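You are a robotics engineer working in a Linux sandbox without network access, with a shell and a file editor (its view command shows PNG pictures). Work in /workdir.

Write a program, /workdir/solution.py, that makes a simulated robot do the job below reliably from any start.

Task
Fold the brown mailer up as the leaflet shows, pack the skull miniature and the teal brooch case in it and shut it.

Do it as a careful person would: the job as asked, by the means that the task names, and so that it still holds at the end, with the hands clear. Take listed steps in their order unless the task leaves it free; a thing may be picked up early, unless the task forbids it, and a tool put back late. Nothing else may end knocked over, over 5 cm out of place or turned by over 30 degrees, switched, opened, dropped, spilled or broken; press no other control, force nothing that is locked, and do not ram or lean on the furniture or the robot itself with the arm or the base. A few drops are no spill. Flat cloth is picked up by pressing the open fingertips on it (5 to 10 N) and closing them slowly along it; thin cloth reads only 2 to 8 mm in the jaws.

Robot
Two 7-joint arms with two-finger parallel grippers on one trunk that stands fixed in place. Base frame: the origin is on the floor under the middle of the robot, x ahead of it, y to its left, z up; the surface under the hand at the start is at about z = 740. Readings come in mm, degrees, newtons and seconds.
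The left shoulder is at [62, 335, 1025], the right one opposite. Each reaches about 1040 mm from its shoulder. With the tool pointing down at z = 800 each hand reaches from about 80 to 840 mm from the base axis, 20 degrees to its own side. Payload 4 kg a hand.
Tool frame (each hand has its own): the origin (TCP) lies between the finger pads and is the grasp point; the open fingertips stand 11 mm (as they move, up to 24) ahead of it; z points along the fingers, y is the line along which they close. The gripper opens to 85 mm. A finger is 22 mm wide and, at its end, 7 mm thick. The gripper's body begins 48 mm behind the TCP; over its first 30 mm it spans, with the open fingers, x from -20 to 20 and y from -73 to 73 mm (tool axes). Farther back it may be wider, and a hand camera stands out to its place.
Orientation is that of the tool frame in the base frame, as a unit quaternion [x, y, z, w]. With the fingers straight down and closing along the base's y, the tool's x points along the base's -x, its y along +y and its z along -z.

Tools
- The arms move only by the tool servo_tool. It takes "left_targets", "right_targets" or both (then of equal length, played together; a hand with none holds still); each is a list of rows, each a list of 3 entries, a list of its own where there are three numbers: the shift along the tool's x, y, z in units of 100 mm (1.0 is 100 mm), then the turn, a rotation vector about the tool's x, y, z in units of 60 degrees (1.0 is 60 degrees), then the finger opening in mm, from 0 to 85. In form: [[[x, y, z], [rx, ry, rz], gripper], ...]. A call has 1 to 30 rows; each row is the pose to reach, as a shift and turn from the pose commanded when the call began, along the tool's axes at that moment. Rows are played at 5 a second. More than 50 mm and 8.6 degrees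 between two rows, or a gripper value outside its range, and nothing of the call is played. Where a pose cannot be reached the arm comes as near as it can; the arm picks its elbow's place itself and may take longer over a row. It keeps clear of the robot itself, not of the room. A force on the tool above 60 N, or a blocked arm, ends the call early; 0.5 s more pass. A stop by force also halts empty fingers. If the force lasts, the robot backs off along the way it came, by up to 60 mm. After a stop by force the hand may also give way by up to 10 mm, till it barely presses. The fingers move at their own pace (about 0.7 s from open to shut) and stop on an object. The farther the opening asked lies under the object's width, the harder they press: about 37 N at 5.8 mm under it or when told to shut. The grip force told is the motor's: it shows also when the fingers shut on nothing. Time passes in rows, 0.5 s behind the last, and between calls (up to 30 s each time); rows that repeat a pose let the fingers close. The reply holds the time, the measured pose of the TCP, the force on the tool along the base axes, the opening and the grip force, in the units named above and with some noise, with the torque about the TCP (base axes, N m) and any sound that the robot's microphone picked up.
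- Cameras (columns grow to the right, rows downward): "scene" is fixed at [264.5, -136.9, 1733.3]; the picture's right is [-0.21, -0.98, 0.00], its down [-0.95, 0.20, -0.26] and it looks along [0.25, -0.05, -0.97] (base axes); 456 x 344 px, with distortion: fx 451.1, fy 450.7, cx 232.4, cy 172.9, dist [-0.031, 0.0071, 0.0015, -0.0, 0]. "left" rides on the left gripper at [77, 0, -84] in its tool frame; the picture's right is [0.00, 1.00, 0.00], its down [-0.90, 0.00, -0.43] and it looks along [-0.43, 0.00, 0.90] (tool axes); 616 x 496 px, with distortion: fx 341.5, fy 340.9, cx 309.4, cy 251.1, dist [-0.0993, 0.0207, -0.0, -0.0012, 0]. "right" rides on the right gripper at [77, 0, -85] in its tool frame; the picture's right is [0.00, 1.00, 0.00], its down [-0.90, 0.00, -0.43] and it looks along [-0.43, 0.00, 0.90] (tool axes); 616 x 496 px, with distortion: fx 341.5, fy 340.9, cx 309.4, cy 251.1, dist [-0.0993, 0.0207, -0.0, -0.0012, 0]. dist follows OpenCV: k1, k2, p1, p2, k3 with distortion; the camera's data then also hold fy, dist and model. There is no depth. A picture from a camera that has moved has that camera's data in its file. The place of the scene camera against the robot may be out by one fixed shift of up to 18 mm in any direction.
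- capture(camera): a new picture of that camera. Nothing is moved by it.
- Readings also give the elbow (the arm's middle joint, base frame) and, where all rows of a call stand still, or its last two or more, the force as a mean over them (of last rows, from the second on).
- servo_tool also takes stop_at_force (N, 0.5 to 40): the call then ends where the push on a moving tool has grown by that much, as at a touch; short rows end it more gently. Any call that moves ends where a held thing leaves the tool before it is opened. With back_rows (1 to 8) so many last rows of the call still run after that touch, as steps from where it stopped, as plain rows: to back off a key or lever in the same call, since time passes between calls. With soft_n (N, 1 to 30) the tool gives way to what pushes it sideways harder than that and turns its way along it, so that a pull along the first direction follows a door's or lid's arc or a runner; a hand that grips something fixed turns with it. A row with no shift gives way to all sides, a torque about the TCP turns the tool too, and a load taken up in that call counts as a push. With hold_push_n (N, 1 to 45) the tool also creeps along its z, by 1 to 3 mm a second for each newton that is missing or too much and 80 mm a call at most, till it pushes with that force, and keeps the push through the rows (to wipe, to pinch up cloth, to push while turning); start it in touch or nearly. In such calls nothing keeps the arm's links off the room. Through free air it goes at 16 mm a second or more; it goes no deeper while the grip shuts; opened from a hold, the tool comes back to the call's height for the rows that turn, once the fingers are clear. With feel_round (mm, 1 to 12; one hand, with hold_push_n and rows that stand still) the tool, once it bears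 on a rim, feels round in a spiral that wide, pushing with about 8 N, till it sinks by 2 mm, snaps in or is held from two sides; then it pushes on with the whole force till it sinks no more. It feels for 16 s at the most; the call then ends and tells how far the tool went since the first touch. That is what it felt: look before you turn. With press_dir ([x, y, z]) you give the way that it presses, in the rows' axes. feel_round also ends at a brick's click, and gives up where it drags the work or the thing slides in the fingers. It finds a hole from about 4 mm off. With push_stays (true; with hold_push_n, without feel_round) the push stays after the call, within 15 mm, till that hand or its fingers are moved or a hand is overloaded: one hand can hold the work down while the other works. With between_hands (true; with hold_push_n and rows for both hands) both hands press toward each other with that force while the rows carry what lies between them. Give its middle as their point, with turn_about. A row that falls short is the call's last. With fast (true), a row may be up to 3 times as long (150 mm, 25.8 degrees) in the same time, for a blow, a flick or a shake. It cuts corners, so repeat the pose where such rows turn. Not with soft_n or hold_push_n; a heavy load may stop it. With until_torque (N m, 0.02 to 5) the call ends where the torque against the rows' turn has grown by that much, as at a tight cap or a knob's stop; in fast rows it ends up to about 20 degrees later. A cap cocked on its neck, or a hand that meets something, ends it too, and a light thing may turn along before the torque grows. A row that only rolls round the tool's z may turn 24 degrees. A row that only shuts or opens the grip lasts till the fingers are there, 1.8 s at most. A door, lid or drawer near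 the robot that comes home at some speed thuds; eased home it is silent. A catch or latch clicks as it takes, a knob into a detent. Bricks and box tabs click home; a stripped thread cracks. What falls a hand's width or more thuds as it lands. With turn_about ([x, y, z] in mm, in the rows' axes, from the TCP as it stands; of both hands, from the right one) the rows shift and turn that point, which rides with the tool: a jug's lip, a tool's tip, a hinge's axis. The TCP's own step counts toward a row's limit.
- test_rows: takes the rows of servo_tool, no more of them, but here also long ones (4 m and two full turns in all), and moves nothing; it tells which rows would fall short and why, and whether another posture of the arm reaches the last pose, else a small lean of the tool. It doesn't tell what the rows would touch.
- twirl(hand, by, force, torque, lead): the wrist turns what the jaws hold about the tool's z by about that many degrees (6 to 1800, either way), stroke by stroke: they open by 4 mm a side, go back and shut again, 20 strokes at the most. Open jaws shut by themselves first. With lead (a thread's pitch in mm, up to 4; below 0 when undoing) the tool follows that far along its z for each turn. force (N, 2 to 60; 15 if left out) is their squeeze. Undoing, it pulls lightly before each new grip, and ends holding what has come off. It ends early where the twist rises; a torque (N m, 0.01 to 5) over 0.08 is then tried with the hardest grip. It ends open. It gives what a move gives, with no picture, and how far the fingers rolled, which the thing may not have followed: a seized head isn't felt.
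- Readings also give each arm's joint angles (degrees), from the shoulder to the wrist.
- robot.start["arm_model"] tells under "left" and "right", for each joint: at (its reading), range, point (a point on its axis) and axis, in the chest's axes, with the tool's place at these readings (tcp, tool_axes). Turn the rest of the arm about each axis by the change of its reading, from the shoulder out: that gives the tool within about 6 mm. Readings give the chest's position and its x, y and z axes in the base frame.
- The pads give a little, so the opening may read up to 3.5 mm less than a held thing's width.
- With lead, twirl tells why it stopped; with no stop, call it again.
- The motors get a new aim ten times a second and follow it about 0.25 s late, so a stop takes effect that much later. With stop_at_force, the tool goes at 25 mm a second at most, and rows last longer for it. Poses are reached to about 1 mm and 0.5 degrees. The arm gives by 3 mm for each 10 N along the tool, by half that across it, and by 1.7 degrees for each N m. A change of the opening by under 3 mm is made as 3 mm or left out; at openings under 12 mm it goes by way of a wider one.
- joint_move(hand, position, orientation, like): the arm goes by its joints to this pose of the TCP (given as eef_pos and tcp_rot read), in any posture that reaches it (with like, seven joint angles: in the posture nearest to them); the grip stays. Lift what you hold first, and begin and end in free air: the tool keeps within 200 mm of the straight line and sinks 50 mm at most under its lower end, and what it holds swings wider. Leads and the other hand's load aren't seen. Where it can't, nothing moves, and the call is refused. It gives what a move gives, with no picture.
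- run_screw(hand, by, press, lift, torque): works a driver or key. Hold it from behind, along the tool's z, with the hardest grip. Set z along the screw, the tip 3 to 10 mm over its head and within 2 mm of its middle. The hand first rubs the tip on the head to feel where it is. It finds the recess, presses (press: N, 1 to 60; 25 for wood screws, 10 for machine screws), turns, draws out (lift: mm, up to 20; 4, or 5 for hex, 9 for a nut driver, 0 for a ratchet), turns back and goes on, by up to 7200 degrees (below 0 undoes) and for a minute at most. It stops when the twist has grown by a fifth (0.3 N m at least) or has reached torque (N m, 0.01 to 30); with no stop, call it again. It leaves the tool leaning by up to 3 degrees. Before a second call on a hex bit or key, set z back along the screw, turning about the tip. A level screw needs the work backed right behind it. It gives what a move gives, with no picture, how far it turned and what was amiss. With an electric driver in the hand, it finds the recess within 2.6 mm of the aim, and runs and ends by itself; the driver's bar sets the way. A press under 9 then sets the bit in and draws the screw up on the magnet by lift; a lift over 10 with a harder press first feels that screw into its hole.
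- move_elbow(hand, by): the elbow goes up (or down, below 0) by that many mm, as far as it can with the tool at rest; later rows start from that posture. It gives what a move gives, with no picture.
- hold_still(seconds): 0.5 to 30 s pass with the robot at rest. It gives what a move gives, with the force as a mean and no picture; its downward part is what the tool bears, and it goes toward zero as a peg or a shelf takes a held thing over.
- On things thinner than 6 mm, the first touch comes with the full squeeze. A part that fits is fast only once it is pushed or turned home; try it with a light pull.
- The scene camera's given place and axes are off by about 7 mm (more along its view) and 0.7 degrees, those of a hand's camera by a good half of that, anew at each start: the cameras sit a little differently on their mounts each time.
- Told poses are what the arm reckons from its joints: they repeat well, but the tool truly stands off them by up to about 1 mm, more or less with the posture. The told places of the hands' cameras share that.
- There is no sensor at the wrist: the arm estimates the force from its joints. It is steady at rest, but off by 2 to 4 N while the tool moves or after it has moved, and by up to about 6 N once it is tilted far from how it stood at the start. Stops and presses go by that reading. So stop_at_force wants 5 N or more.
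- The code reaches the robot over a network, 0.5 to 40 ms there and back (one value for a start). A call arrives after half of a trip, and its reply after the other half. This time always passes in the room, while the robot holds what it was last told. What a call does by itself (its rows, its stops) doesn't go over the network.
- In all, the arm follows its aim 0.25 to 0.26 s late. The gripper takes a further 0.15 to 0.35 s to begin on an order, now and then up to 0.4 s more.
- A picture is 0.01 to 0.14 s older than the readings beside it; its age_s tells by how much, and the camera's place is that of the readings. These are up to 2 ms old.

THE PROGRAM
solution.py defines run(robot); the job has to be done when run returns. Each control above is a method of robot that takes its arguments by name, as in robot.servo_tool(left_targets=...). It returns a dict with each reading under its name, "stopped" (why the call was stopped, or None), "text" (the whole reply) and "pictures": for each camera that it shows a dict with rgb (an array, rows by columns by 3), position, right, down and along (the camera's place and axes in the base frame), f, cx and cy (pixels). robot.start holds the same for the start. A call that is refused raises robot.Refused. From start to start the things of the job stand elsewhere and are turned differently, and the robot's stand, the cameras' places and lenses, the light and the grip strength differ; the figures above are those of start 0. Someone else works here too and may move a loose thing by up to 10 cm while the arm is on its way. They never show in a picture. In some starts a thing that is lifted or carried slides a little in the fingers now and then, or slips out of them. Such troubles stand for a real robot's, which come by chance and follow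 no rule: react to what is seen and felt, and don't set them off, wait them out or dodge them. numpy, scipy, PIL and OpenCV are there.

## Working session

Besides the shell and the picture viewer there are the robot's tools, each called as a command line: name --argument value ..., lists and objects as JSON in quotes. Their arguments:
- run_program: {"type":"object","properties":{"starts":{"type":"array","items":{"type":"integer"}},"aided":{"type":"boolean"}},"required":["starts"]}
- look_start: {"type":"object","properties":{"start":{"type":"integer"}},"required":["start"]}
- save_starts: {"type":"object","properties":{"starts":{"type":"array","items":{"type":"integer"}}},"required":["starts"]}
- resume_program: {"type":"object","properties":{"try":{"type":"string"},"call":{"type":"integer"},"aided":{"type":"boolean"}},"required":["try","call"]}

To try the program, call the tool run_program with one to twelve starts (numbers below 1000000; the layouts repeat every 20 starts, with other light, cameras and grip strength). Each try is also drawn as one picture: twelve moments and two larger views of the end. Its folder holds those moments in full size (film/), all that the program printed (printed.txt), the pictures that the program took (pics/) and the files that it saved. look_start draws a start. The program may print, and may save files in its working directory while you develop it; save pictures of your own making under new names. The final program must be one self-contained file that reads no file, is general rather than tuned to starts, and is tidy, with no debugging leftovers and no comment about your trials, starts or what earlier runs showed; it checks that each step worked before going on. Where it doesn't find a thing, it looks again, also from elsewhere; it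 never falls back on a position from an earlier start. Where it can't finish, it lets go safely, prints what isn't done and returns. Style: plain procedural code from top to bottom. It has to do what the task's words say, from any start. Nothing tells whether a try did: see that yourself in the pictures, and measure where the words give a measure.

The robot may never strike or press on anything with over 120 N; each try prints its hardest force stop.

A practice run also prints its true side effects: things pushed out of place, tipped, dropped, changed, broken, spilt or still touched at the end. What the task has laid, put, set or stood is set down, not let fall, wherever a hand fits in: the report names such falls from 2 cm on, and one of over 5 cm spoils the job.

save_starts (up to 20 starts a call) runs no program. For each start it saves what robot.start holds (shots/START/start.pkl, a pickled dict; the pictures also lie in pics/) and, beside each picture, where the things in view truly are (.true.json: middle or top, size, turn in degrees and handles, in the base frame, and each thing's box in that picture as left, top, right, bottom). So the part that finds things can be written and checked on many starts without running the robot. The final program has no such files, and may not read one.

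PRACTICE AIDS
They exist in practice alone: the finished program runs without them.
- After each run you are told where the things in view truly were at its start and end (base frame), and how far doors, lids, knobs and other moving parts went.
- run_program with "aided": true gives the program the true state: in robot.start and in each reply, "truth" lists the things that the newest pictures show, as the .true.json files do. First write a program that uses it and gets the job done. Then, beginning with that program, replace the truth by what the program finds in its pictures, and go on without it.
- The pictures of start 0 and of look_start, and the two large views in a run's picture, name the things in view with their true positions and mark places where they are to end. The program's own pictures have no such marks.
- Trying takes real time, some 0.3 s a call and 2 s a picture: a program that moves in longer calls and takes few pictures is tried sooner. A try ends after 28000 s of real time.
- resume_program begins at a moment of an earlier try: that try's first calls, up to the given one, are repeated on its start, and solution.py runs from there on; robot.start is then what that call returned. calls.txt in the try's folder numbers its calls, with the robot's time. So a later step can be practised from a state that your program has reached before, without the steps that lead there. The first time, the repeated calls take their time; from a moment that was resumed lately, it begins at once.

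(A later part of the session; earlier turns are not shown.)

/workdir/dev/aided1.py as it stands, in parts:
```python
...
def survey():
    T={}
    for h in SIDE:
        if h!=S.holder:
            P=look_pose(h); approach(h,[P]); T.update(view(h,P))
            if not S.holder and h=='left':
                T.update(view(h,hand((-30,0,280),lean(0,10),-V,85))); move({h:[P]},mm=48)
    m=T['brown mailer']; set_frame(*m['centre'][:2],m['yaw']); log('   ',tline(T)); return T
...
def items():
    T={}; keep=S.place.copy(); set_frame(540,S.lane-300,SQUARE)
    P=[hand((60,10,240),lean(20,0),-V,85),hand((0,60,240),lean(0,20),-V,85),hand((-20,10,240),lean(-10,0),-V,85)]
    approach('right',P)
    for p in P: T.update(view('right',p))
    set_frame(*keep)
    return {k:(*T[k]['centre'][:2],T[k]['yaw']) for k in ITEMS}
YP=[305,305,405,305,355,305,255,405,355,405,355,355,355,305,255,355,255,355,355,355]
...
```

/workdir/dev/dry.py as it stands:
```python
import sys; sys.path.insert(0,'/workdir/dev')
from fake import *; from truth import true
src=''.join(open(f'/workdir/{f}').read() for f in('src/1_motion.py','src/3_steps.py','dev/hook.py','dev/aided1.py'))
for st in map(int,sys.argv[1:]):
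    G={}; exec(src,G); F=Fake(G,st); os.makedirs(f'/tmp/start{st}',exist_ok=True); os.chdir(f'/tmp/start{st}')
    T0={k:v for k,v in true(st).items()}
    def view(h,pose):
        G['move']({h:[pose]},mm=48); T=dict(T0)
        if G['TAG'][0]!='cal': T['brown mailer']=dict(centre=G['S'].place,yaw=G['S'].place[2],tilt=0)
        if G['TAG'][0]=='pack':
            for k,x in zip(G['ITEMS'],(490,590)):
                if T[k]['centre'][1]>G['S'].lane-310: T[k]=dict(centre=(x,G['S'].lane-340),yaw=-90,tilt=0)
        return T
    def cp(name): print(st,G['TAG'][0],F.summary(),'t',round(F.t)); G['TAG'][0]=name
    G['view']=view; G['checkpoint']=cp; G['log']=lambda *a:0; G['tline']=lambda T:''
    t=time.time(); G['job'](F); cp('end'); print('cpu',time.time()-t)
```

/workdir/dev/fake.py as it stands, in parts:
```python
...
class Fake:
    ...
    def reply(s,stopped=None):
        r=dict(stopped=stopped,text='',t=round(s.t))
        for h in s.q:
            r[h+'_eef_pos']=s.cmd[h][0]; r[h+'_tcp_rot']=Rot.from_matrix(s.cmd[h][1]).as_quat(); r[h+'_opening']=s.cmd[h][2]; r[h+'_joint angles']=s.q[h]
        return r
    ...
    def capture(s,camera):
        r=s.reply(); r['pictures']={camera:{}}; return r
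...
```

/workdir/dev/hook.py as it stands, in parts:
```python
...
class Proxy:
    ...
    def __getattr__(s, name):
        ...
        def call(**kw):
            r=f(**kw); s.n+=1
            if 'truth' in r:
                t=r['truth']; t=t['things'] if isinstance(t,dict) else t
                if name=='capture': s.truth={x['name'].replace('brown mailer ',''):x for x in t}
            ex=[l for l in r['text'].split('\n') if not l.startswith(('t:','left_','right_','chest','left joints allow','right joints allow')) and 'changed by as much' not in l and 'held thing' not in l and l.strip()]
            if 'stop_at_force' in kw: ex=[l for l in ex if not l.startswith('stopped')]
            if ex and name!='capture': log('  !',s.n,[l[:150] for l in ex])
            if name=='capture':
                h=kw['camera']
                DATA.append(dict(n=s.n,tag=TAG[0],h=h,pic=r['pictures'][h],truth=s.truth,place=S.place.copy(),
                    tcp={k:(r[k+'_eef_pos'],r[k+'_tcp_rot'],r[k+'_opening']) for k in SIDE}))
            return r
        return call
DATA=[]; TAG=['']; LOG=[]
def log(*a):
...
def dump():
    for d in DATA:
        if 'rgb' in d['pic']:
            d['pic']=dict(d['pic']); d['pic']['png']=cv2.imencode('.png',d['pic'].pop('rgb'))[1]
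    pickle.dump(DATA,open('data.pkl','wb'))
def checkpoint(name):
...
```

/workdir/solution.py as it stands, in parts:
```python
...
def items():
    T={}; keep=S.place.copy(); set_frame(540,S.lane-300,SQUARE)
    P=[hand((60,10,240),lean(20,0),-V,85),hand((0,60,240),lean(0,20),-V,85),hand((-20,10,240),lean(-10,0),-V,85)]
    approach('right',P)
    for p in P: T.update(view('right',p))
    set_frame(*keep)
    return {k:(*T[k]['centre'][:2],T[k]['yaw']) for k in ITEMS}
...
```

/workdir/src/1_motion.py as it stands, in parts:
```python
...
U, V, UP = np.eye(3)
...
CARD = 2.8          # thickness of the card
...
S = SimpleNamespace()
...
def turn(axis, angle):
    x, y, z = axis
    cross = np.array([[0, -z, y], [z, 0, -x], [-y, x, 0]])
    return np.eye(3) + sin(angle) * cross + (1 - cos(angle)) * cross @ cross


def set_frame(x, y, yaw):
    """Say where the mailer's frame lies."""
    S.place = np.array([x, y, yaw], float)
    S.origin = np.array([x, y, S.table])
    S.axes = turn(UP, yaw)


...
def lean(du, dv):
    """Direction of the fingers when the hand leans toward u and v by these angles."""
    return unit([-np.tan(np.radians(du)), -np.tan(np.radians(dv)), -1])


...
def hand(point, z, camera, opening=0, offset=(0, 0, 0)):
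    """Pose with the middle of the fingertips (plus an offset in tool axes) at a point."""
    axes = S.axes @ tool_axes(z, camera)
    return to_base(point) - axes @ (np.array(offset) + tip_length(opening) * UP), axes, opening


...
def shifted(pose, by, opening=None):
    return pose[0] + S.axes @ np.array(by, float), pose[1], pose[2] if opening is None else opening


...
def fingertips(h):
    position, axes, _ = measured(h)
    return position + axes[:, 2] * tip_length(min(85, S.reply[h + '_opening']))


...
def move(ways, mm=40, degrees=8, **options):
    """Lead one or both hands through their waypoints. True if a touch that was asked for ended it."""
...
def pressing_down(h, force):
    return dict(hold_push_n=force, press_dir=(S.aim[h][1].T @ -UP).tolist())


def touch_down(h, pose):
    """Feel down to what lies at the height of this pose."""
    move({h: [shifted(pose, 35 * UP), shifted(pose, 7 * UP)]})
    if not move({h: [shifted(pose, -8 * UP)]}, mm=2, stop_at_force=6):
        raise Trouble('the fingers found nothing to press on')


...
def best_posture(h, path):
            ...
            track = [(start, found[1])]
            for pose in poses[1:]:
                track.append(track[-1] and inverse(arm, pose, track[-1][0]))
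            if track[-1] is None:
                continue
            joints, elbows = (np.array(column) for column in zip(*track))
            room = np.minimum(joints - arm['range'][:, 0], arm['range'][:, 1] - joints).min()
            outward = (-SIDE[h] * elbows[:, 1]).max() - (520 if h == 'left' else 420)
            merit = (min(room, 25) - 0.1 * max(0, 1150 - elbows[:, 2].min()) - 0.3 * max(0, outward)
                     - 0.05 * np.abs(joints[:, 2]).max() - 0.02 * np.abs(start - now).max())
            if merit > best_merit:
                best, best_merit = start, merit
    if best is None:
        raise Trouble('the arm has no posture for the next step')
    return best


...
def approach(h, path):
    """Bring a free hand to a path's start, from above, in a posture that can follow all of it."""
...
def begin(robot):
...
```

```bash
cd /workdir; python3 - <<'E'
import re
s=open('dev/aided1.py').read()
s=re.sub(r"    P=\[hand\(\(100\*s,40,250\).*", "    P=[hand((110*s,20,240),lean(20*s,0),-V,85),hand((0,0,150),-UP,-V,85),hand((0,10,220),-UP,-s*U,85),hand((0,0,240),lean(0,-25),V,85),hand((60*s,50,200),lean(15*s,-5),V,85)]",s)
s=s.replace("hand((-30,0,280),lean(0,10),-V,85)","hand((-20,-10,270),lean(0,5),-V,85)")
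s=s.replace("P=[hand((60,10,240),lean(20,0),-V,85),hand((0,60,240),lean(0,20),-V,85),hand((-20,10,240),lean(-10,0),-V,85)]","P=[hand((60,30,240),lean(20,0),-V,85),hand((-20,30,240),lean(-5,0),-V,85)]")
s=s.replace("T.update(view('right',p))\n    set_frame(*keep)","T.update(view('right',p))\n    p=hand((0,-40,240),lean(0,-20),V,85); approach('right',[p]); T.update(view('right',p))\n    set_frame(*keep)")
open('dev/aided1.py','w').write(s)
E
sed -i "s/'chest','left joints allow'/'chest','head pan','left joints allow'/" dev/hook.py
python3 dev/dry.py 15 14 9 2>&1 | cut -c1-200
```

```text
15   t 0
15 cal l:3(j7) r:9(j7) [l u 117..348 w>250 x 450..737] t 34
15 items r:1(j5) [r u 110..331 w>261 x 450..734] [r u 168..337 w>251 x 450..737] [r u 169..337 w>255 x 503..732] t 73
15 slide l:9(j7) r:29(j5) [l u 205..408 w>241 x 450..749] [l u 143..370 w>250 x 448..738] [r u 184..292 w>252 x 450..502] t 111
15 bw1 l:13(j6) r:8(j4) [l u 154..438 w>254 x 344..732] [r u 89..240 w>268 x 449..721] [l u 155..438 w>254 x 344..733] [r u 90..254 w>269 x 450..728] t 169
15 bw2 l:15(j5) r:29(j5) [r u 119..364 w>250 x 449..732] [l u 60..341 w>268 x 449..742] [l u 61..340 w>267 x 448..743] [r u 119..362 w>250 x 448..732] t 233
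15 fw l:11(j5) r:3(j5) [l u 20..535 w>259 x 449..716] [r u 108..315 w>255 x 449..729] [l u 20..536 w>257 x 450..717] [r u 184..290 w>250 x 450..450] t 298
15 push l:26(j5) r:29(j5) [r u 112..334 w>255 x 449..733] [l u 183..184 w>268 x 449..450] t 316
15 earsL l:4(j4) [l u 41..183 w>267 x 387..449] [l u 159..184 w>269 x 450..477] t 345
15 swap1 l:27(j5) r:29(j5) [l u 142..391 w>252 x 449..735] [r u 112..331 w>254 x 448..732] t 368
15 earsR r:6(j4) [r u 41..184 w>266 x 387..449] [r u 160..184 w>269 x 450..477] t 398
15 nudge r:25(j6) [r u 49..184 w>266 x 400..449] [r u 51..184 w>269 x 398..450] t 417
15 rollR l:34(j4) r:13(j5) [r u 60..184 w>266 x 449..450] [r u 184..289 w>249 x 448..450] t 451
15 swap2 l:27(j5) r:29(j5) [r u 113..335 w>254 x 449..733] [l u 142..391 w>252 x 448..735] t 474
15 rollL l:11(j5) r:29(j5) [l u 59..183 w>267 x 449..450] [l u 184..289 w>250 x 448..450] [r u 112..333 w>255 x 448..732] t 521
15 pack l:18(j5) r:8(j5) [r u 184..184 w>266 x 449..450] [r u 168..337 w>251 x 450..737] [l u 183..184 w>267 x 449..450] [r u 98..269 w>261 x 450..725] [r u 122..374 w>255 x 449..731] [l u 183..184 w>
15 wings l:15(j5) r:25(j6) [l u 141..391 w>252 x 449..735] [r u -5..184 w>266 x 448..450] [l u 180..400 w>252 x 448..732] [l u -5..246 w>253 x 448..454] [l u -5..184 w>269 x 447..455] [r u -5..184 w>2
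15 hold l:27(j5) r:23(j6) [r u -13..184 w>266 x 445..449] [l u 183..184 w>267 x 449..450] t 708
 clicks 0
15 shut l:18(j5) r:29(j5) [l u 148..422 w>250 x 449..732] [l u 148..418 w>250 x 448..732] [r u -15..184 w>269 x 444..450] t 752
cpu 8.044112920761108
14   t 0
14 cal l:1(j7) r:9(j7) [l u 218..463 w>250 x 447..734] [r u 106..212 w>239 x 420..450] t 36
14 items r:0(j7) [r u 139..389 w>257 x 450..736] [r u 217..384 w>251 x 450..737] t 86
14 slide l:11(j7) r:27(j5) [l u 179..392 w>248 x 450..758] [l u 119..356 w>250 x 448..731] [r u 142..394 w>254 x 450..736] t 130
14 bw1 l:4(j6) r:-57(j3) [l u 126..390 w>252 x 344..732] [r u 109..271 w>268 x 449..744] [l u 126..388 w>250 x 343..731] [r u 112..293 w>269 x 450..746] t 188
14 bw2 l:20(j5) r:27(j5) [r u 146..405 w>250 x 448..732] [l u 60..266 w>268 x 449..734] [l u 61..266 w>269 x 448..734] [r u 146..404 w>250 x 448..733] t 253
14 fw l:20(j5) r:-5(j5) [l u 108..311 w>258 x 449..729] [r u 137..354 w>255 x 449..738] [l u 109..313 w>258 x 450..729] [r u 184..290 w>249 x 444..450] t 309
14 push l:28(j5) r:27(j5) [r u 141..390 w>252 x 449..735] [l u 184..184 w>268 x 449..450] t 327
14 earsL l:8(j4) [l u 41..183 w>265 x 385..449] [l u 160..184 w>269 x 450..477] t 359
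14 swap1 l:29(j5) r:27(j5) [l u 115..337 w>254 x 449..733] [r u 141..388 w>252 x 448..735] t 381
14 earsR r:4(j4) [r u 41..183 w>267 x 387..449] [r u 159..184 w>269 x 450..477] t 411
14 nudge r:18(j6) [r u 49..183 w>267 x 400..449] [r u 50..184 w>269 x 398..450] t 431
14 rollR l:42(j4) r:11(j5) [r u 59..183 w>267 x 449..450] [r u 184..289 w>250 x 448..450] t 464
14 swap2 l:29(j5) r:27(j5) [r u 141..390 w>252 x 449..735] [l u 113..335 w>254 x 448..732] t 487
14 rollL l:13(j5) r:27(j5) [l u 60..183 w>266 x 449..450] [l u 184..289 w>249 x 448..450] [r u 141..389 w>252 x 448..735] t 534
14 pack l:21(j6) r:3(j5) [r u 183..184 w>267 x 449..450] [r u 217..384 w>251 x 450..737] [r u 211..379 w>255 x 504..733] [l u 183..184 w>267 x 449..450] [r u 184..226 w>262 x 450..501] [r u 183..290 w
14 wings l:18(j7) r:9(j6) [l u 114..336 w>254 x 449..733] [r u -5..183 w>267 x 448..450] [l u -5..246 w>253 x 417..450] [l u -5..220 w>269 x 450..735] [r u -5..184 w>269 x 449..450] t 701
14 hold l:29(j5) r:6(j6) [r u -15..183 w>267 x 448..450] [l u 183..184 w>267 x 449..450] t 717
 clicks 0
14 shut l:21(j6) r:13(j6) [l u 125..380 w>250 x 449..733] [l u 124..378 w>250 x 448..732] [r u -15..184 w>269 x 448..450] t 762
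cpu 8.870266914367676
9   t 0
9 cal l:3(j7) r:9(j7) [l u 62..281 w>249 x 449..737] t 35
9 items r:9(j5) [r u 95..304 w>262 x 449..727] [r u 147..322 w>251 x 450..734] t 55
9 slide l:6(j7) r:30(j5) [l u 210..431 w>241 x 450..745] [l u 154..381 w>249 x 448..741] [r u 99..311 w>268 x 449..727] t 97
9 bw1 l:12(j5) r:17(j4) [l u 168..460 w>256 x 344..729] [r u 80..240 w>268 x 449..713] [l u 168..460 w>256 x 344..730] [r u 80..236 w>269 x 449..717] t 154
9 bw2 l:12(j5) r:30(j5) [r u 105..345 w>250 x 449..729] [l u 60..377 w>262 x 449..743] [l u 60..376 w>262 x 450..744] [r u 105..343 w>250 x 448..728] t 218
9 fw l:9(j5) r:26(j4) [l u 36..560 w>258 x 449..713] [r u 96..299 w>255 x 449..724] [l u 36..559 w>257 x 450..715] [r u 80..290 w>240 x 449..713] t 286
9 push l:26(j5) r:30(j5) [r u 98..311 w>256 x 449..728] [l u 183..184 w>268 x 449..450] t 304
9 earsL l:1(j6) [l u 41..182 w>267 x 386..449] [l u 159..184 w>269 x 450..477] t 333
9 swap1 l:26(j5) r:30(j5) [l u 156..418 w>251 x 449..737] [r u 97..307 w>256 x 448..726] t 356
9 earsR r:10(j4) [r u 41..184 w>269 x 386..450] [r u 160..185 w>269 x 449..477] t 386
9 nudge r:29(j6) [r u 49..184 w>269 x 400..450] [r u 51..185 w>269 x 398..449] t 406
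9 rollR l:32(j4) r:14(j5) [r u 60..184 w>269 x 450..450] [r u 185..289 w>249 x 448..449] t 439
9 swap2 l:26(j5) r:30(j5) [r u 98..311 w>256 x 450..729] [l u 157..418 w>251 x 448..736] t 462
9 rollL l:11(j5) r:30(j5) [l u 60..182 w>267 x 449..451] [l u 184..289 w>250 x 448..450] [r u 97..309 w>256 x 448..727] t 509
9 pack l:16(j5) r:9(j5) [r u 184..185 w>269 x 449..450] [r u 147..322 w>251 x 450..734] [r u 134..319 w>256 x 489..729] [l u 182..184 w>267 x 449..450] [r u 185..227 w>260 x 449..504] [r u 108..359 w>
9 wings l:15(j5) r:29(j6) [l u 155..417 w>251 x 449..736] [r u -5..184 w>269 x 446..450] [l u 200..428 w>251 x 448..731] [l u -4..246 w>253 x 448..458] [l u -5..184 w>269 x 447..458] [r u -5..185 w>26
9 hold l:26(j5) r:27(j6) [r u -14..184 w>269 x 443..450] [l u 182..184 w>267 x 449..450] t 693
 clicks 0
9 shut l:16(j5) r:30(j5) [l u 162..445 w>250 x 449..733] [l u 162..442 w>250 x 448..733] [r u -15..185 w>269 x 441..449] t 737
cpu 7.674659252166748
```

```bash
cd /workdir; sed -i 's/min(room, 25) - 0.1/min(room, 20) - 0.1/; s/- 0.02 \* np.abs(start - now).max())/- 0.04 * np.abs(start - now).max())/' src/1_motion.py
cat src/1_motion.py src/3_steps.py dev/hook.py dev/aided1.py > solution.py
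```

```text
(no output)
```

run_program --starts '[15]' --aided true

```text
start 15: the program ran to its end; ended at 7 s after 7 calls; force stops 0; side effects: none; picture: runs/042_start15/film.png
truly, at the start (base frame, mm): brown mailer middle [591.0, 65.0, 741.0], turned -80.0 degrees; skull miniature middle [518.0, -284.0, 748.0], turned -144.0 degrees; brown mailer inside top [594.0, 66.0, 743.0], turned -80.0 degrees; teal brooch case middle [501.0, -114.0, 748.0], turned -95.0 degrees; brown mailer left front ear middle [495.0, 152.0, 741.0], turned to -0.0 degrees (shut 90.0, open 0.0); brown mailer left wall top middle [565.0, 208.0, 741.0], turned to -0.0 degrees (shut 90.0, open 0.0); brown mailer left outer wall middle [571.0, 176.0, 741.0], turned to -0.0 degrees (shut 90.0, open 0.0); brown mailer left inner wall middle [559.0, 239.0, 741.0], turned to -0.0 degrees (shut 90.0, open 0.0); brown mailer front wall middle [512.0, 51.0, 741.0], turned to 0.0 degrees (shut 90.0, open 0.0); brown mailer left back ear middle [650.0, 180.0, 741.0], turned to 0.0 degrees (shut 90.0, open 0.0); press platen middle [598.0, 355.0, 761.0], turned 0.0 degrees; brown mailer back wall middle [670.0, 79.0, 741.0], turned to -0.0 degrees (shut 90.0, open 0.0); leaflet middle [802.0, -325.0, 873.0], turned -90.0 degrees; brown mailer right inner wall middle [622.0, -109.0, 741.0], turned to -0.0 degrees (shut 90.0, open 0.0); brown mailer left lid wing middle [731.0, 185.0, 741.0], turned to 0.0 degrees (shut 90.0, open 0.0); brown mailer right wall top middle [616.0, -78.0, 741.0], turned to -0.0 degrees (shut 90.0, open 0.0)
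truly, at the end (base frame, mm): brown mailer middle [591.0, 65.0, 741.0], turned -80.0 degrees; skull miniature middle [518.0, -284.0, 748.0], turned -144.0 degrees; brown mailer inside top [594.0, 66.0, 743.0], turned -80.0 degrees; teal brooch case middle [501.0, -114.0, 748.0], turned -95.0 degrees; brown mailer left outer wall middle [571.0, 176.0, 741.0], turned to -0.0 degrees (shut 90.0, open 0.0); brown mailer left wall top middle [565.0, 208.0, 741.0], turned to -0.0 degrees (shut 90.0, open 0.0); brown mailer left front ear middle [495.0, 152.0, 741.0], turned to -0.0 degrees (shut 90.0, open 0.0); brown mailer left inner wall middle [559.0, 239.0, 741.0], turned to -0.0 degrees (shut 90.0, open 0.0); brown mailer left back ear middle [650.0, 180.0, 741.0], turned to 0.0 degrees (shut 90.0, open 0.0); brown mailer front wall middle [512.0, 51.0, 741.0], turned to 0.0 degrees (shut 90.0, open 0.0); brown mailer back wall middle [670.0, 79.0, 741.0], turned to -0.0 degrees (shut 90.0, open 0.0); brown mailer left lid wing middle [731.0, 185.0, 741.0], turned to 0.0 degrees (shut 90.0, open 0.0); brown mailer lid middle [748.0, 93.0, 741.0], turned to -0.0 degrees (shut 90.0, open 0.0); brown mailer right front ear middle [531.0, -50.0, 741.0], turned to -0.0 degrees (shut 90.0, open 0.0); brown mailer right outer wall middle [610.0, -46.0, 741.0], turned to -0.0 degrees (shut 90.0, open 0.0); press platen middle [598.0, 355.0, 761.0], turned 0.0 degrees
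truly, parts that move: brown mailer left front ear turns from 90 (shut) to 0 (open) degrees: -0 at the start, -0 to -0 on the way, -0 at the end; brown mailer left wall top turns from 90 (shut) to 0 (open) degrees: -0 at the start, -0 to -0 on the way, -0 at the end; brown mailer left outer wall turns from 90 (shut) to 0 (open) degrees: -0 at the start, -0 to -0 on the way, -0 at the end; brown mailer left inner wall turns from 90 (shut) to 0 (open) degrees: -0 at the start, -0 to -0 on the way, -0 at the end; brown mailer front wall turns from 90 (shut) to 0 (open) degrees: 0 at the start, 0 to 0 on the way, 0 at the end; brown mailer left back ear turns from 90 (shut) to 0 (open) degrees: 0 at the start, 0 to 0 on the way, 0 at the end; brown mailer back wall turns from 90 (shut) to 0 (open) degrees: -0 at the start, -0 to -0 on the way, -0 at the end; brown mailer right inner wall turns from 90 (shut) to 0 (open) degrees: -0 at the start, -0 to -0 on the way, -0 at the end
cal ne 695, in job
    checkpoint('cal'); withdraw('right'); T=calib('left'); calib('right')
                                            ~~~~~^^^^^^^^
  File "solution.py", line 654, in calib
    for p in P: T.update(view(h,p))
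                         ~~~~^^^^^
  File "solution.py", line 641, in view
    move({h:[pose]},mm=48); S.robot.capture(camera=h); return S.robot.truth
                            ~~~~~~~~~~~~~~~^^^^^^^^^^
  File "solution.py", line 618, in call
    tcp={k:(r[k+'_eef_pos'],r[k+'_tcp_rot'],r[k+'_opening']) for k in SIDE}))
            ~^^^^^^^^^^^^^^
KeyError: 'left_eef_pos'
```

```bash
cd /workdir; cat $(ls -d runs/* | tail -1)/log.txt | cut -c1-220
```

```text
== cal call 0 t 0.0 clock 0
t: 7.4
left_eef_pos: [559.8, 143.8, 990.1]
left_tcp_rot: [0.0, 0.985, -0.174, -0.001]
left_contact_force: [-0.3, 1.0, 2.1]
left_mean force: [-0.3, 0.92, 2.09]
left_ft_torque: [-0.25, -0.08, 0.11]
left_opening: 85.3
left_finger_force: 0.1
left_joint angles: [-13.2, 35.7, -39.1, 78.9, 2.9, 65.3, 160.1]
left_elbow: [293.9, 392.0, 1369.0]
right_eef_pos: [450.5, -261.0, 990.4]
right_tcp_rot: [0.001, 1.0, -0.001, 0.001]
right_contact_force: [0.3, -0.1, -0.4]
right_mean force: [0.27, -0.14, -0.34]
right_ft_torque: [-0.23, 0.2, 0.0]
right_opening: 85.3
right_finger_force: 0.0
right_joint angles: [-31.8, 26.0, -60.0, 98.1, 24.0, 69.9, 145.8]
right_elbow: [208.0, -432.0, 1405.0]
left joints allow a turn about the tool's z of: [60.0, -360.0]
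chest position: [0.0, 0.1, 1024.8]
chest axes: [[1.0, 0.0, 0.0], [0.0, 1.0, 0.0], [0.0, 0.0, 1.0]]
head pan, tilt: [-9.0, 55.6]
```

```bash
cd /workdir; sed -i "s/tcp={k:(r\[k+'_eef_pos'\],r\[k+'_tcp_rot'\],r\[k+'_opening'\]) for k in SIDE}/tcp={k:(S.reply[k+'_eef_pos'],S.reply[k+'_tcp_rot'],S.reply[k+'_opening']) for k in SIDE}/" dev/hook.py
cat src/1_motion.py src/3_steps.py dev/hook.py dev/aided1.py > solution.py
```

```text
(no output)
```

run_program --starts '[15]' --aided true

```text
start 15: the program ran to its end; ended at 512 s after 232 calls; force stops 0; side effects: art mailer front is still touched; picture: runs/043_start15/film.png
truly, at the start (base frame, mm): brown mailer middle [591.0, 65.0, 741.0], turned -80.0 degrees; skull miniature middle [518.0, -284.0, 748.0], turned -144.0 degrees; brown mailer inside top [594.0, 66.0, 743.0], turned -80.0 degrees; teal brooch case middle [501.0, -114.0, 748.0], turned -95.0 degrees; brown mailer left front ear middle [495.0, 152.0, 741.0], turned to -0.0 degrees (shut 90.0, open 0.0); brown mailer left wall top middle [565.0, 208.0, 741.0], turned to -0.0 degrees (shut 90.0, open 0.0); brown mailer left outer wall middle [571.0, 176.0, 741.0], turned to -0.0 degrees (shut 90.0, open 0.0); brown mailer left inner wall middle [559.0, 239.0, 741.0], turned to -0.0 degrees (shut 90.0, open 0.0); brown mailer front wall middle [512.0, 51.0, 741.0], turned to 0.0 degrees (shut 90.0, open 0.0); brown mailer left back ear middle [650.0, 180.0, 741.0], turned to 0.0 degrees (shut 90.0, open 0.0); press platen middle [598.0, 355.0, 761.0], turned 0.0 degrees; brown mailer back wall middle [670.0, 79.0, 741.0], turned to -0.0 degrees (shut 90.0, open 0.0); leaflet middle [802.0, -325.0, 873.0], turned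 -90.0 degrees; brown mailer right inner wall middle [622.0, -109.0, 741.0], turned to -0.0 degrees (shut 90.0, open 0.0); brown mailer left lid wing middle [731.0, 185.0, 741.0], turned to 0.0 degrees (shut 90.0, open 0.0); brown mailer right wall top middle [616.0, -78.0, 741.0], turned to -0.0 degrees (shut 90.0, open 0.0)
truly, at the end (base frame, mm): brown mailer middle [510.0, 51.0, 742.0], turned -90.0 degrees; skull miniature middle [518.0, -284.0, 748.0], turned -144.0 degrees; brown mailer inside top [514.0, 51.0, 743.0], turned -90.0 degrees; teal brooch case middle [590.0, -388.0, 748.0], turned -90.0 degrees; brown mailer left front ear middle [482.0, 132.0, 769.0], turned to 87.4 degrees (shut 90.0, open 0.0); brown mailer front wall middle [459.0, 51.0, 770.0], turned to 90.0 degrees (shut 90.0, open 0.0); brown mailer left outer wall middle [511.0, 163.0, 742.0], turned to 0.2 degrees (shut 90.0, open 0.0); brown mailer left back ear middle [548.0, 134.0, 774.0], turned to 81.2 degrees (shut 90.0, open 0.0); brown mailer left wall top middle [511.0, 195.0, 742.0], turned to 0.0 degrees (shut 90.0, open 0.0); brown mailer back wall middle [570.0, 50.0, 770.0], turned to 74.8 degrees (shut 90.0, open 0.0); brown mailer right front ear middle [481.0, -30.0, 769.0], turned to 87.3 degrees (shut 90.0, open 0.0); brown mailer left inner wall middle [511.0, 227.0, 742.0], turned to -0.1 degrees (shut 90.0, open 0.0); brown mailer left lid wing middle [590.0, 143.0, 846.0], turned to 1.2 degrees (shut 90.0, open 0.0); brown mailer lid middle [590.0, 50.0, 846.0], turned to 0.2 degrees (shut 90.0, open 0.0); brown mailer right lid wing middle [590.0, -43.0, 846.0], turned to -0.7 degrees (shut 90.0, open 0.0); brown mailer right inner wall middle [510.0, -126.0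, 742.0], turned to 0.3 degrees (shut 90.0, open 0.0)
truly, parts that move: brown mailer left front ear turns from 90 (shut) to 0 (open) degrees: -0 at the start, -66.8 to 172 on the way, 87.4 at the end; brown mailer left wall top turns from 90 (shut) to 0 (open) degrees: -0 at the start, -0.1 to 0.1 on the way, 0 at the end; brown mailer left outer wall turns from 90 (shut) to 0 (open) degrees: -0 at the start, -0 to 1 on the way, 0.2 at the end; brown mailer left inner wall turns from 90 (shut) to 0 (open) degrees: -0 at the start, -0.1 to -0 on the way, -0.1 at the end; brown mailer front wall turns from 90 (shut) to 0 (open) degrees: 0 at the start, 0 to 157.5 on the way, 90 at the end; brown mailer left back ear turns from 90 (shut) to 0 (open) degrees: 0 at the start, -41.8 to 159.8 on the way, 81.2 at the end; brown mailer back wall turns from 90 (shut) to 0 (open) degrees: -0 at the start, -0 to 153.3 on the way, 74.8 at the end; brown mailer right inner wall turns from 90 (shut) to 0 (open) degrees: -0 at the start, -0 to 0.6 on the way, 0.3 at the end
earsR eback (most recent call last):
  File "solution.py", line 689, in run
    try: job(robot)
         ~~~^^^^^^^
  File "solution.py", line 712, in job
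    checkpoint('earsR'); fold_ears('right'); survey()
                         ~~~~~~~~~^^^^^^^^^
  File "solution.py", line 472, in fold_ears
    move({h: way_out})
    ~~~~^^^^^^^^^^^^^^
  File "solution.py", line 180, in move
    raise Trouble('the arm was stopped: ' + stopped)
<run_path>.Trouble: the arm was stopped: stopped in row 9 (right hand): the arm was blocked (upper arm on something outside); the commanded pose is now the measured one
```

```bash
cd /workdir; cat $(ls -d runs/* | tail -1)/log.txt | cut -c1-220
```

```text
== cal call 0 t 0.0 clock 0
== items call 30 t 37.1 clock 35
== slide call 58 t 89.1 clock 80
    [503.0, 50.0] -81 t0 RFE=1
== bw1 call 83 t 137.4 clock 128
    [525.0, 43.0] -78 t43 BW=43 FW=1 LOW=1 RFE=1
== bw2 call 114 t 223.0 clock 240
    [499.0, 38.0] -75 t0 BW=86 FW=1 LBE=-21 LLW=1 RBE=-21 RLW=-1
== fw call 147 t 312.9 clock 365
    [501.0, 37.0] -74 t0 BW=86 FW=88 LBE=-21 LFE=-34 LLW=1 RBE=-21 RFE=-29 RLW=-1
== push call 180 t 397.0 clock 483
    [509.0, 51.0] -90 t0 BW=82 FW=90 LFE=-34 LLW=1 RBE=-21 RFE=-29 RLW=-1
== earsL call 194 t 418.7 clock 523
    [510.0, 51.0] -90 t0 BW=75 FW=90 LBE=81 LFE=87 LLW=1 RBE=-21 RFE=-28 RLW=-1
== swap1 call 209 t 452.4 clock 605
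    [510.0, 51.0] -90 t0 BW=75 FW=90 LBE=81 LFE=87 LLW=1 RFE=-28 RLW=-1
== earsR call 223 t 484.8 clock 647
  ! 232 ['the right upper arm leant on something, up to 37 N', 'stops so far: 1', 'stopped in row 9 (right hand): the arm was blocked (upper arm on something outside); the commanded pose is now the measured one']
t: 512.5
left_eef_pos: [459.5, 105.3, 788.8]
left_tcp_rot: [0.704, 0.703, -0.072, 0.072]
left_contact_force: [0.3, 0.0, 0.3]
left_ft_torque: [-0.09, 0.01, 0.14]
left_opening: 2.9
left_finger_force: 29.0
left_joint angles: [17.8, 38.5, -5.8, 108.8, -14.9, 29.3, -99.4]
left_elbow: [309.9, 255.0, 1355.0]
right_eef_pos: [467.0, -122.8, 890.8]
right_tcp_rot: [0.009, 0.977, 0.209, 0.05]
right_contact_force: [1.1, -0.6, 0.3]
right_ft_torque: [-0.06, 0.28, 0.11]
right_opening: 0.0
right_finger_force: 27.6
right_joint angles: [-32.0, 46.7, -71.1, 112.3, 42.5, 37.5, 122.4]
right_elbow: [310.9, -497.9, 1318.0]
right joints allow a turn about the tool's z of: [360.0, -80.0]
the right upper arm leant on something, up to 37 N
chest position: [0.1, 0.2, 1024.8]
chest axes: [[1.0, -0.0001, -0.0001], [0.0001, 1.0, -0.0002], [0.0001, 0.0002, 1.0]]
head pan, tilt: [-9.0, 55.6]
stops so far: 1
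stopped in row 9 (right hand): the arm was blocked (upper arm on something outside); the commanded pose is now the measured one
```

View /workdir/runs/043_start15/film.png

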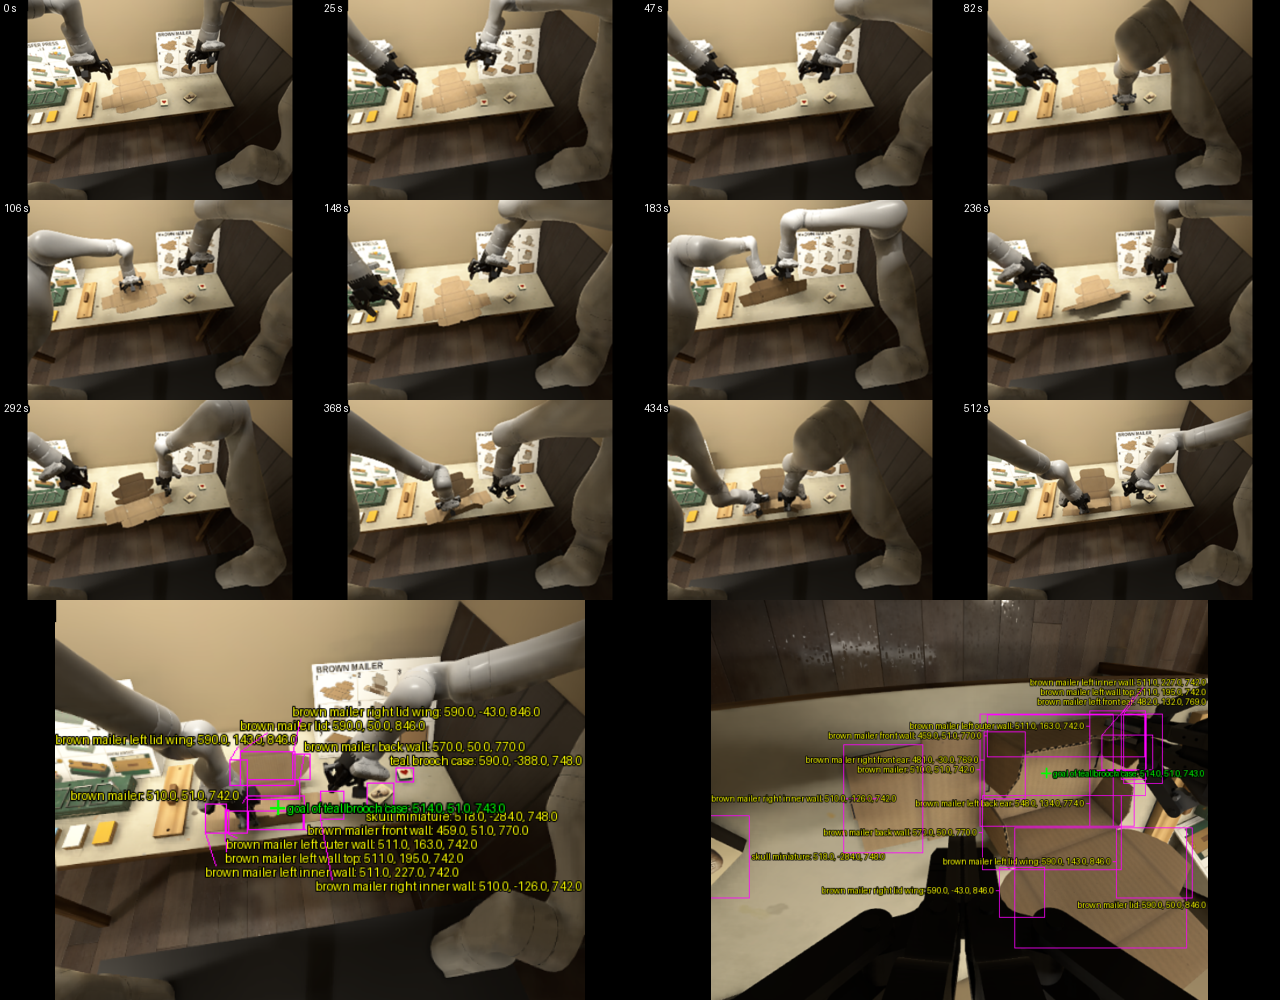

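```bash
cd /workdir; python3 - <<'E'
s=open('dev/hook.py').read()
s=s.replace("            if name=='capture':\n                h=kw['camera']","            if name!='capture': CALLS.append((s.n,TAG[0],name,kw,{k:v for k,v in r.items() if k not in('pictures','truth')}))\n            if name=='capture':\n                h=kw['camera']")
s=s.replace("DATA=[];","CALLS=[]; DATA=[];").replace("    pickle.dump(DATA,","    pickle.dump(CALLS,open('calls.pkl','wb')); pickle.dump(DATA,")
open('dev/hook.py','w').write(s)
E
cat > dev/exp.py <<'E'
def tr(tag):
    S.robot.capture(camera='left'); T=S.robot.truth; m=T['brown mailer']
    print(tag,m['centre'],m['yaw'],'tips',fingertips('left'),'F',S.reply['left_contact_force'],S.reply['left_ft_torque'],'g',S.reply['left_opening'])
def run(robot):
    robot=Proxy(robot); begin(robot); set_frame(519,53,-72); h='left'
    grip=hand((0,30,CARD),-UP,V,85)
    approach(h,[shifted(grip,60*UP),grip]); touch_down(h,grip); tr('touch')
    for N in (8,20,3):
        move({h:[S.aim[h]]*3},**pressing_down(h,N)); tr(f'N={N}')
        move({h:[shifted(S.aim[h],40*V)]},mm=8,**pressing_down(h,N)); tr('v+40')
        move({h:[(S.aim[h][0],turn(UP,-15)@S.aim[h][1],85)]},degrees=3,**pressing_down(h,N)); tr('turn-15')
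        move({h:[shifted(S.aim[h],-40*V)]},mm=8,**pressing_down(h,N)); tr('v-40')
        move({h:[shifted(S.aim[h],-20*U)]},mm=8,**pressing_down(h,N)); tr('u-20')
        move({h:[shifted(S.aim[h],20*U)]},mm=8,**pressing_down(h,N)); tr('u+20')
        move({h:[(S.aim[h][0],turn(UP,15)@S.aim[h][1],85)]},degrees=3,**pressing_down(h,N)); tr('turn+15')
    dump()
E
cat src/1_motion.py src/3_steps.py dev/hook.py dev/exp.py > solution.py
```

```text
(no output)
```

run_program --starts '[8]' --aided true

```text
start 8: the program ran to its end; ended at 49 s after 50 calls; force stops 0; side effects: art mailer is still touched; art mailer back is still touched; picture: runs/044_start8/film.png
truly, at the start (base frame, mm): brown mailer middle [519.0, 53.0, 741.0], turned -72.0 degrees; skull miniature middle [582.0, -351.0, 748.0], turned -111.0 degrees; brown mailer inside top [523.0, 54.0, 743.0], turned -72.0 degrees; teal brooch case middle [615.0, -234.0, 748.0], turned -103.0 degrees; brown mailer left front ear middle [412.0, 126.0, 741.0], turned to -0.0 degrees (shut 90.0, open 0.0); brown mailer left outer wall middle [484.0, 160.0, 741.0], turned to -0.0 degrees (shut 90.0, open 0.0); brown mailer left wall top middle [474.0, 191.0, 741.0], turned to -0.0 degrees (shut 90.0, open 0.0); brown mailer front wall middle [443.0, 28.0, 741.0], turned to 0.0 degrees (shut 90.0, open 0.0); brown mailer left inner wall middle [464.0, 221.0, 741.0], turned to -0.0 degrees (shut 90.0, open 0.0); brown mailer left back ear middle [562.0, 175.0, 741.0], turned to 0.0 degrees (shut 90.0, open 0.0); brown mailer back wall middle [596.0, 78.0, 741.0], turned to -0.0 degrees (shut 90.0, open 0.0); brown mailer right front ear middle [476.0, -69.0, 741.0], turned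 to -0.0 degrees (shut 90.0, open 0.0); brown mailer right outer wall middle [554.0, -54.0, 741.0], turned to -0.0 degrees (shut 90.0, open 0.0); brown mailer left lid wing middle [642.0, 191.0, 741.0], turned to 0.0 degrees (shut 90.0, open 0.0); brown mailer right inner wall middle [574.0, -115.0, 741.0], turned to -0.0 degrees (shut 90.0, open 0.0); brown mailer right back ear middle [626.0, -20.0, 741.0], turned to 0.0 degrees (shut 90.0, open 0.0)
truly, at the end (base frame, mm): brown mailer middle [509.0, 56.0, 741.0], turned -72.0 degrees; skull miniature middle [582.0, -351.0, 748.0], turned -111.0 degrees; brown mailer inside top [513.0, 57.0, 743.0], turned -72.0 degrees; teal brooch case middle [615.0, -234.0, 748.0], turned -103.0 degrees; brown mailer back wall middle [586.0, 81.0, 742.0], turned to 0.0 degrees (shut 90.0, open 0.0); brown mailer right back ear middle [617.0, -17.0, 742.0], turned to 1.2 degrees (shut 90.0, open 0.0); brown mailer left back ear middle [552.0, 178.0, 742.0], turned to 1.2 degrees (shut 90.0, open 0.0); brown mailer right outer wall middle [545.0, -51.0, 742.0], turned to 0.1 degrees (shut 90.0, open 0.0); brown mailer lid middle [661.0, 106.0, 742.0], turned to -0.0 degrees (shut 90.0, open 0.0); brown mailer front wall middle [433.0, 30.0, 742.0], turned to 0.2 degrees (shut 90.0, open 0.0); brown mailer left outer wall middle [474.0, 162.0, 742.0], turned to 0.1 degrees (shut 90.0, open 0.0); brown mailer right wall top middle [555.0, -82.0, 742.0], turned to -0.0 degrees (shut 90.0, open 0.0); brown mailer right lid wing middle [690.0, 17.0, 742.0], turned to 0.3 degrees (shut 90.0, open 0.0); brown mailer left lid wing middle [632.0, 194.0, 742.0], turned to 0.4 degrees (shut 90.0, open 0.0); brown mailer left wall top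 middle [464.0, 193.0, 742.0], turned to -0.0 degrees (shut 90.0, open 0.0); brown mailer right front ear middle [466.0, -66.0, 742.0], turned to 0.4 degrees (shut 90.0, open 0.0)
truly, parts that move: brown mailer left front ear turns from 90 (shut) to 0 (open) degrees: -0 at the start, -0 to 0.6 on the way, 0.5 at the end; brown mailer left outer wall turns from 90 (shut) to 0 (open) degrees: -0 at the start, -0 to 0.9 on the way, 0.1 at the end; brown mailer left wall top turns from 90 (shut) to 0 (open) degrees: -0 at the start, -0.1 to -0 on the way, -0 at the end; brown mailer front wall turns from 90 (shut) to 0 (open) degrees: 0 at the start, 0 to 0.2 on the way, 0.2 at the end; brown mailer left inner wall turns from 90 (shut) to 0 (open) degrees: -0 at the start, -0 to -0 on the way, -0 at the end; brown mailer left back ear turns from 90 (shut) to 0 (open) degrees: 0 at the start, 0 to 1.4 on the way, 1.2 at the end; brown mailer back wall turns from 90 (shut) to 0 (open) degrees: -0 at the start, -0 to 0.1 on the way, 0 at the end; brown mailer right front ear turns from 90 (shut) to 0 (open) degrees: -0 at the start, -0 to 0.4 on the way, 0.4 at the end
touch [519.0, 53.0, 741.0] -72.0 tips [547.2  62.3 742.5] F [0.4, -0.8, 1.6] [0.37, -0.08, 0.16] g 85.1
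N=8 [519.0, 53.0, 741.0] -72.0 tips [547.2  62.2 742.3] F [-1.6, 0.3, 8.0] [0.45, -0.01, 0.15] g 85.6
v+40 [543.0, 60.0, 741.0] -72.0 tips [585.   72.8 742.4] F [-2.5, -1.5, 8.1] [0.4, -0.01, 0.22] g 85.6
turn-15 [544.0, 61.0, 741.0] -72.0 tips [587.9  73.3 742.4] F [-0.4, -0.3, 8.7] [0.35, -0.01, 0.3] g 85.6
v-40 [517.0, 54.0, 741.0] -73.0 tips [551.8  62.8 742.5] F [3.9, 0.6, 6.8] [0.35, -0.25, -0.03] g 85.6
u-20 [511.0, 64.0, 741.0] -73.0 tips [544.1  78.2 742.1] F [0.1, -2.1, 6.9] [-0.08, -0.42, 0.19] g 86.1
u+20 [514.0, 58.0, 741.0] -73.0 tips [548.6  64.7 741.9] F [-1.8, 4.3, 10.6] [0.4, -0.04, 0.07] g 86.1
turn+15 [512.0, 56.0, 741.0] -71.0 tips [549.7  62.5 742.5] F [1.1, 1.5, 8.2] [0.07, -0.09, -0.32] g 85.6
N=20 [512.0, 56.0, 741.0] -71.0 tips [549.9  62.  742.2] F [-3.3, 3.7, 20.6] [0.21, 0.02, -0.35] g 85.6
v+40 [542.0, 61.0, 741.0] -70.0 tips [584.8  70.7 739.3] F [-5.8, -2.9, 14.8] [0.19, -0.22, 0.18] g 88.0
turn-15 [544.0, 63.0, 741.0] -71.0 tips [588.5  72.5 738.1] F [-1.9, -1.0, 19.7] [0.17, 0.03, 0.52] g 88.0
v-40 [513.0, 55.0, 741.0] -73.0 tips [558.4  63.8 737.9] F [7.6, 3.3, 20.9] [0.45, -0.08, -0.14] g 88.0
u-20 [506.0, 61.0, 741.0] -73.0 tips [549.9  74.2 738. ] F [5.6, -6.7, 19.6] [0.07, -0.17, 0.04] g 87.7
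u+20 [507.0, 57.0, 741.0] -73.0 tips [551.4  68.2 737.6] F [-3.1, 10.3, 26.0] [0.41, 0.2, 0.09] g 88.0
turn+15 [507.0, 56.0, 741.0] -73.0 tips [553.5  63.8 736.5] F [1.6, 2.6, 19.0] [0.31, 0.05, -0.15] g 88.0
N=3 [505.0, 56.0, 741.0] -73.0 tips [550.3  63.5 737.6] F [1.5, 0.9, 4.8] [0.3, -0.23, 0.09] g 88.0
v+40 [529.0, 63.0, 742.0] -72.0 tips [585.6  75.5 740. ] F [-1.7, -0.8, 5.1] [0.22, -0.04, 0.08] g 87.2
turn-15 [529.0, 63.0, 741.0] -72.0 tips [586.9  76.3 742. ] F [0.9, -0.4, 2.9] [0.11, -0.15, 0.0] g 86.1
v-40 [508.0, 57.0, 741.0] -72.0 tips [549.8  63.6 742.7] F [2.3, 0.3, 2.9] [0.11, 0.2, 0.05] g 85.1
u-20 [505.0, 64.0, 741.0] -72.0 tips [543.4  82.8 742.7] F [0.6, -2.2, 3.4] [0.2, -0.07, 0.11] g 85.1
u+20 [509.0, 56.0, 741.0] -72.0 tips [549.9  65.  742.7] F [-0.2, 1.9, 3.6] [0.16, 0.07, -0.04] g 85.6
turn+15 [509.0, 56.0, 741.0] -72.0 tips [550.9  64.  742.7] F [0.0, 0.8, 4.0] [0.19, 0.02, -0.13] g 85.1
```

```bash
cd /workdir; python3 - <<'E'
L=[l.split() for l in open('runs/043_start15/calls.txt') if l[0].isdigit()]
t0=0; tot={}; o=[]
for l in L:
    t=float(l[1]); tot.setdefault(l[3],[]).append(t-t0); o.append(f"{l[0]}{l[3][0]}:{t-t0:.0f}"); t0=t
print({k:(len(v),round(sum(v))) for k,v in tot.items()}); print(' '.join(o[57:200]))
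E
```

```text
{'servo_tool': (175, 325), 'joint_move': (27, 187), 'capture': (30, 0)}
58s:2 59s:1 60j:9 61s:1 62s:3 63s:1 64s:2 65s:1 66s:2 67s:1 68s:1 69s:1 70s:3 71j:10 72s:1 73s:1 74s:1 75c:0 76s:2 77c:0 78s:2 79j:2 80s:1 81s:1 82s:1 83c:0 84s:1 85j:10 86s:2 87s:4 88s:1 89s:2 90s:2 91s:2 92j:8 93s:2 94s:4 95s:2 96s:6 97s:4 98s:3 99s:1 100s:3 101s:3 102j:9 103s:2 104s:1 105s:1 106c:0 107s:1 108c:0 109s:1 110j:7 111s:2 112s:1 113s:1 114c:0 115s:1 116s:2 117j:10 118s:1 119s:2 120s:1 121s:2 122s:2 123j:11 124s:2 125s:2 126s:1 127s:7 128s:1 129s:5 130s:5 131s:1 132s:1 133s:2 134j:11 135s:2 136s:1 137s:1 138c:0 139s:1 140c:0 141s:1 142s:2 143j:9 144s:1 145s:1 146s:1 147c:0 148s:2 149s:1 150j:9 151s:1 152s:4 153s:2 154s:1 155s:2 156s:2 157j:10 158s:2 159s:2 160s:5 161s:6 162s:4 163s:3 164s:1 165s:1 166s:3 167j:9 168s:1 169s:2 170s:1 171c:0 172s:1 173c:0 174s:1 175s:2 176j:2 177s:2 178s:2 179s:1 180c:0 181s:1 182s:2 183j:5 184s:2 185s:2 186s:1 187s:1 188s:1 189s:1 190j:1 191s:1 192s:1 193s:1 194c:0 195s:2 196j:2 197s:2 198s:2 199s:2 200s:6
```

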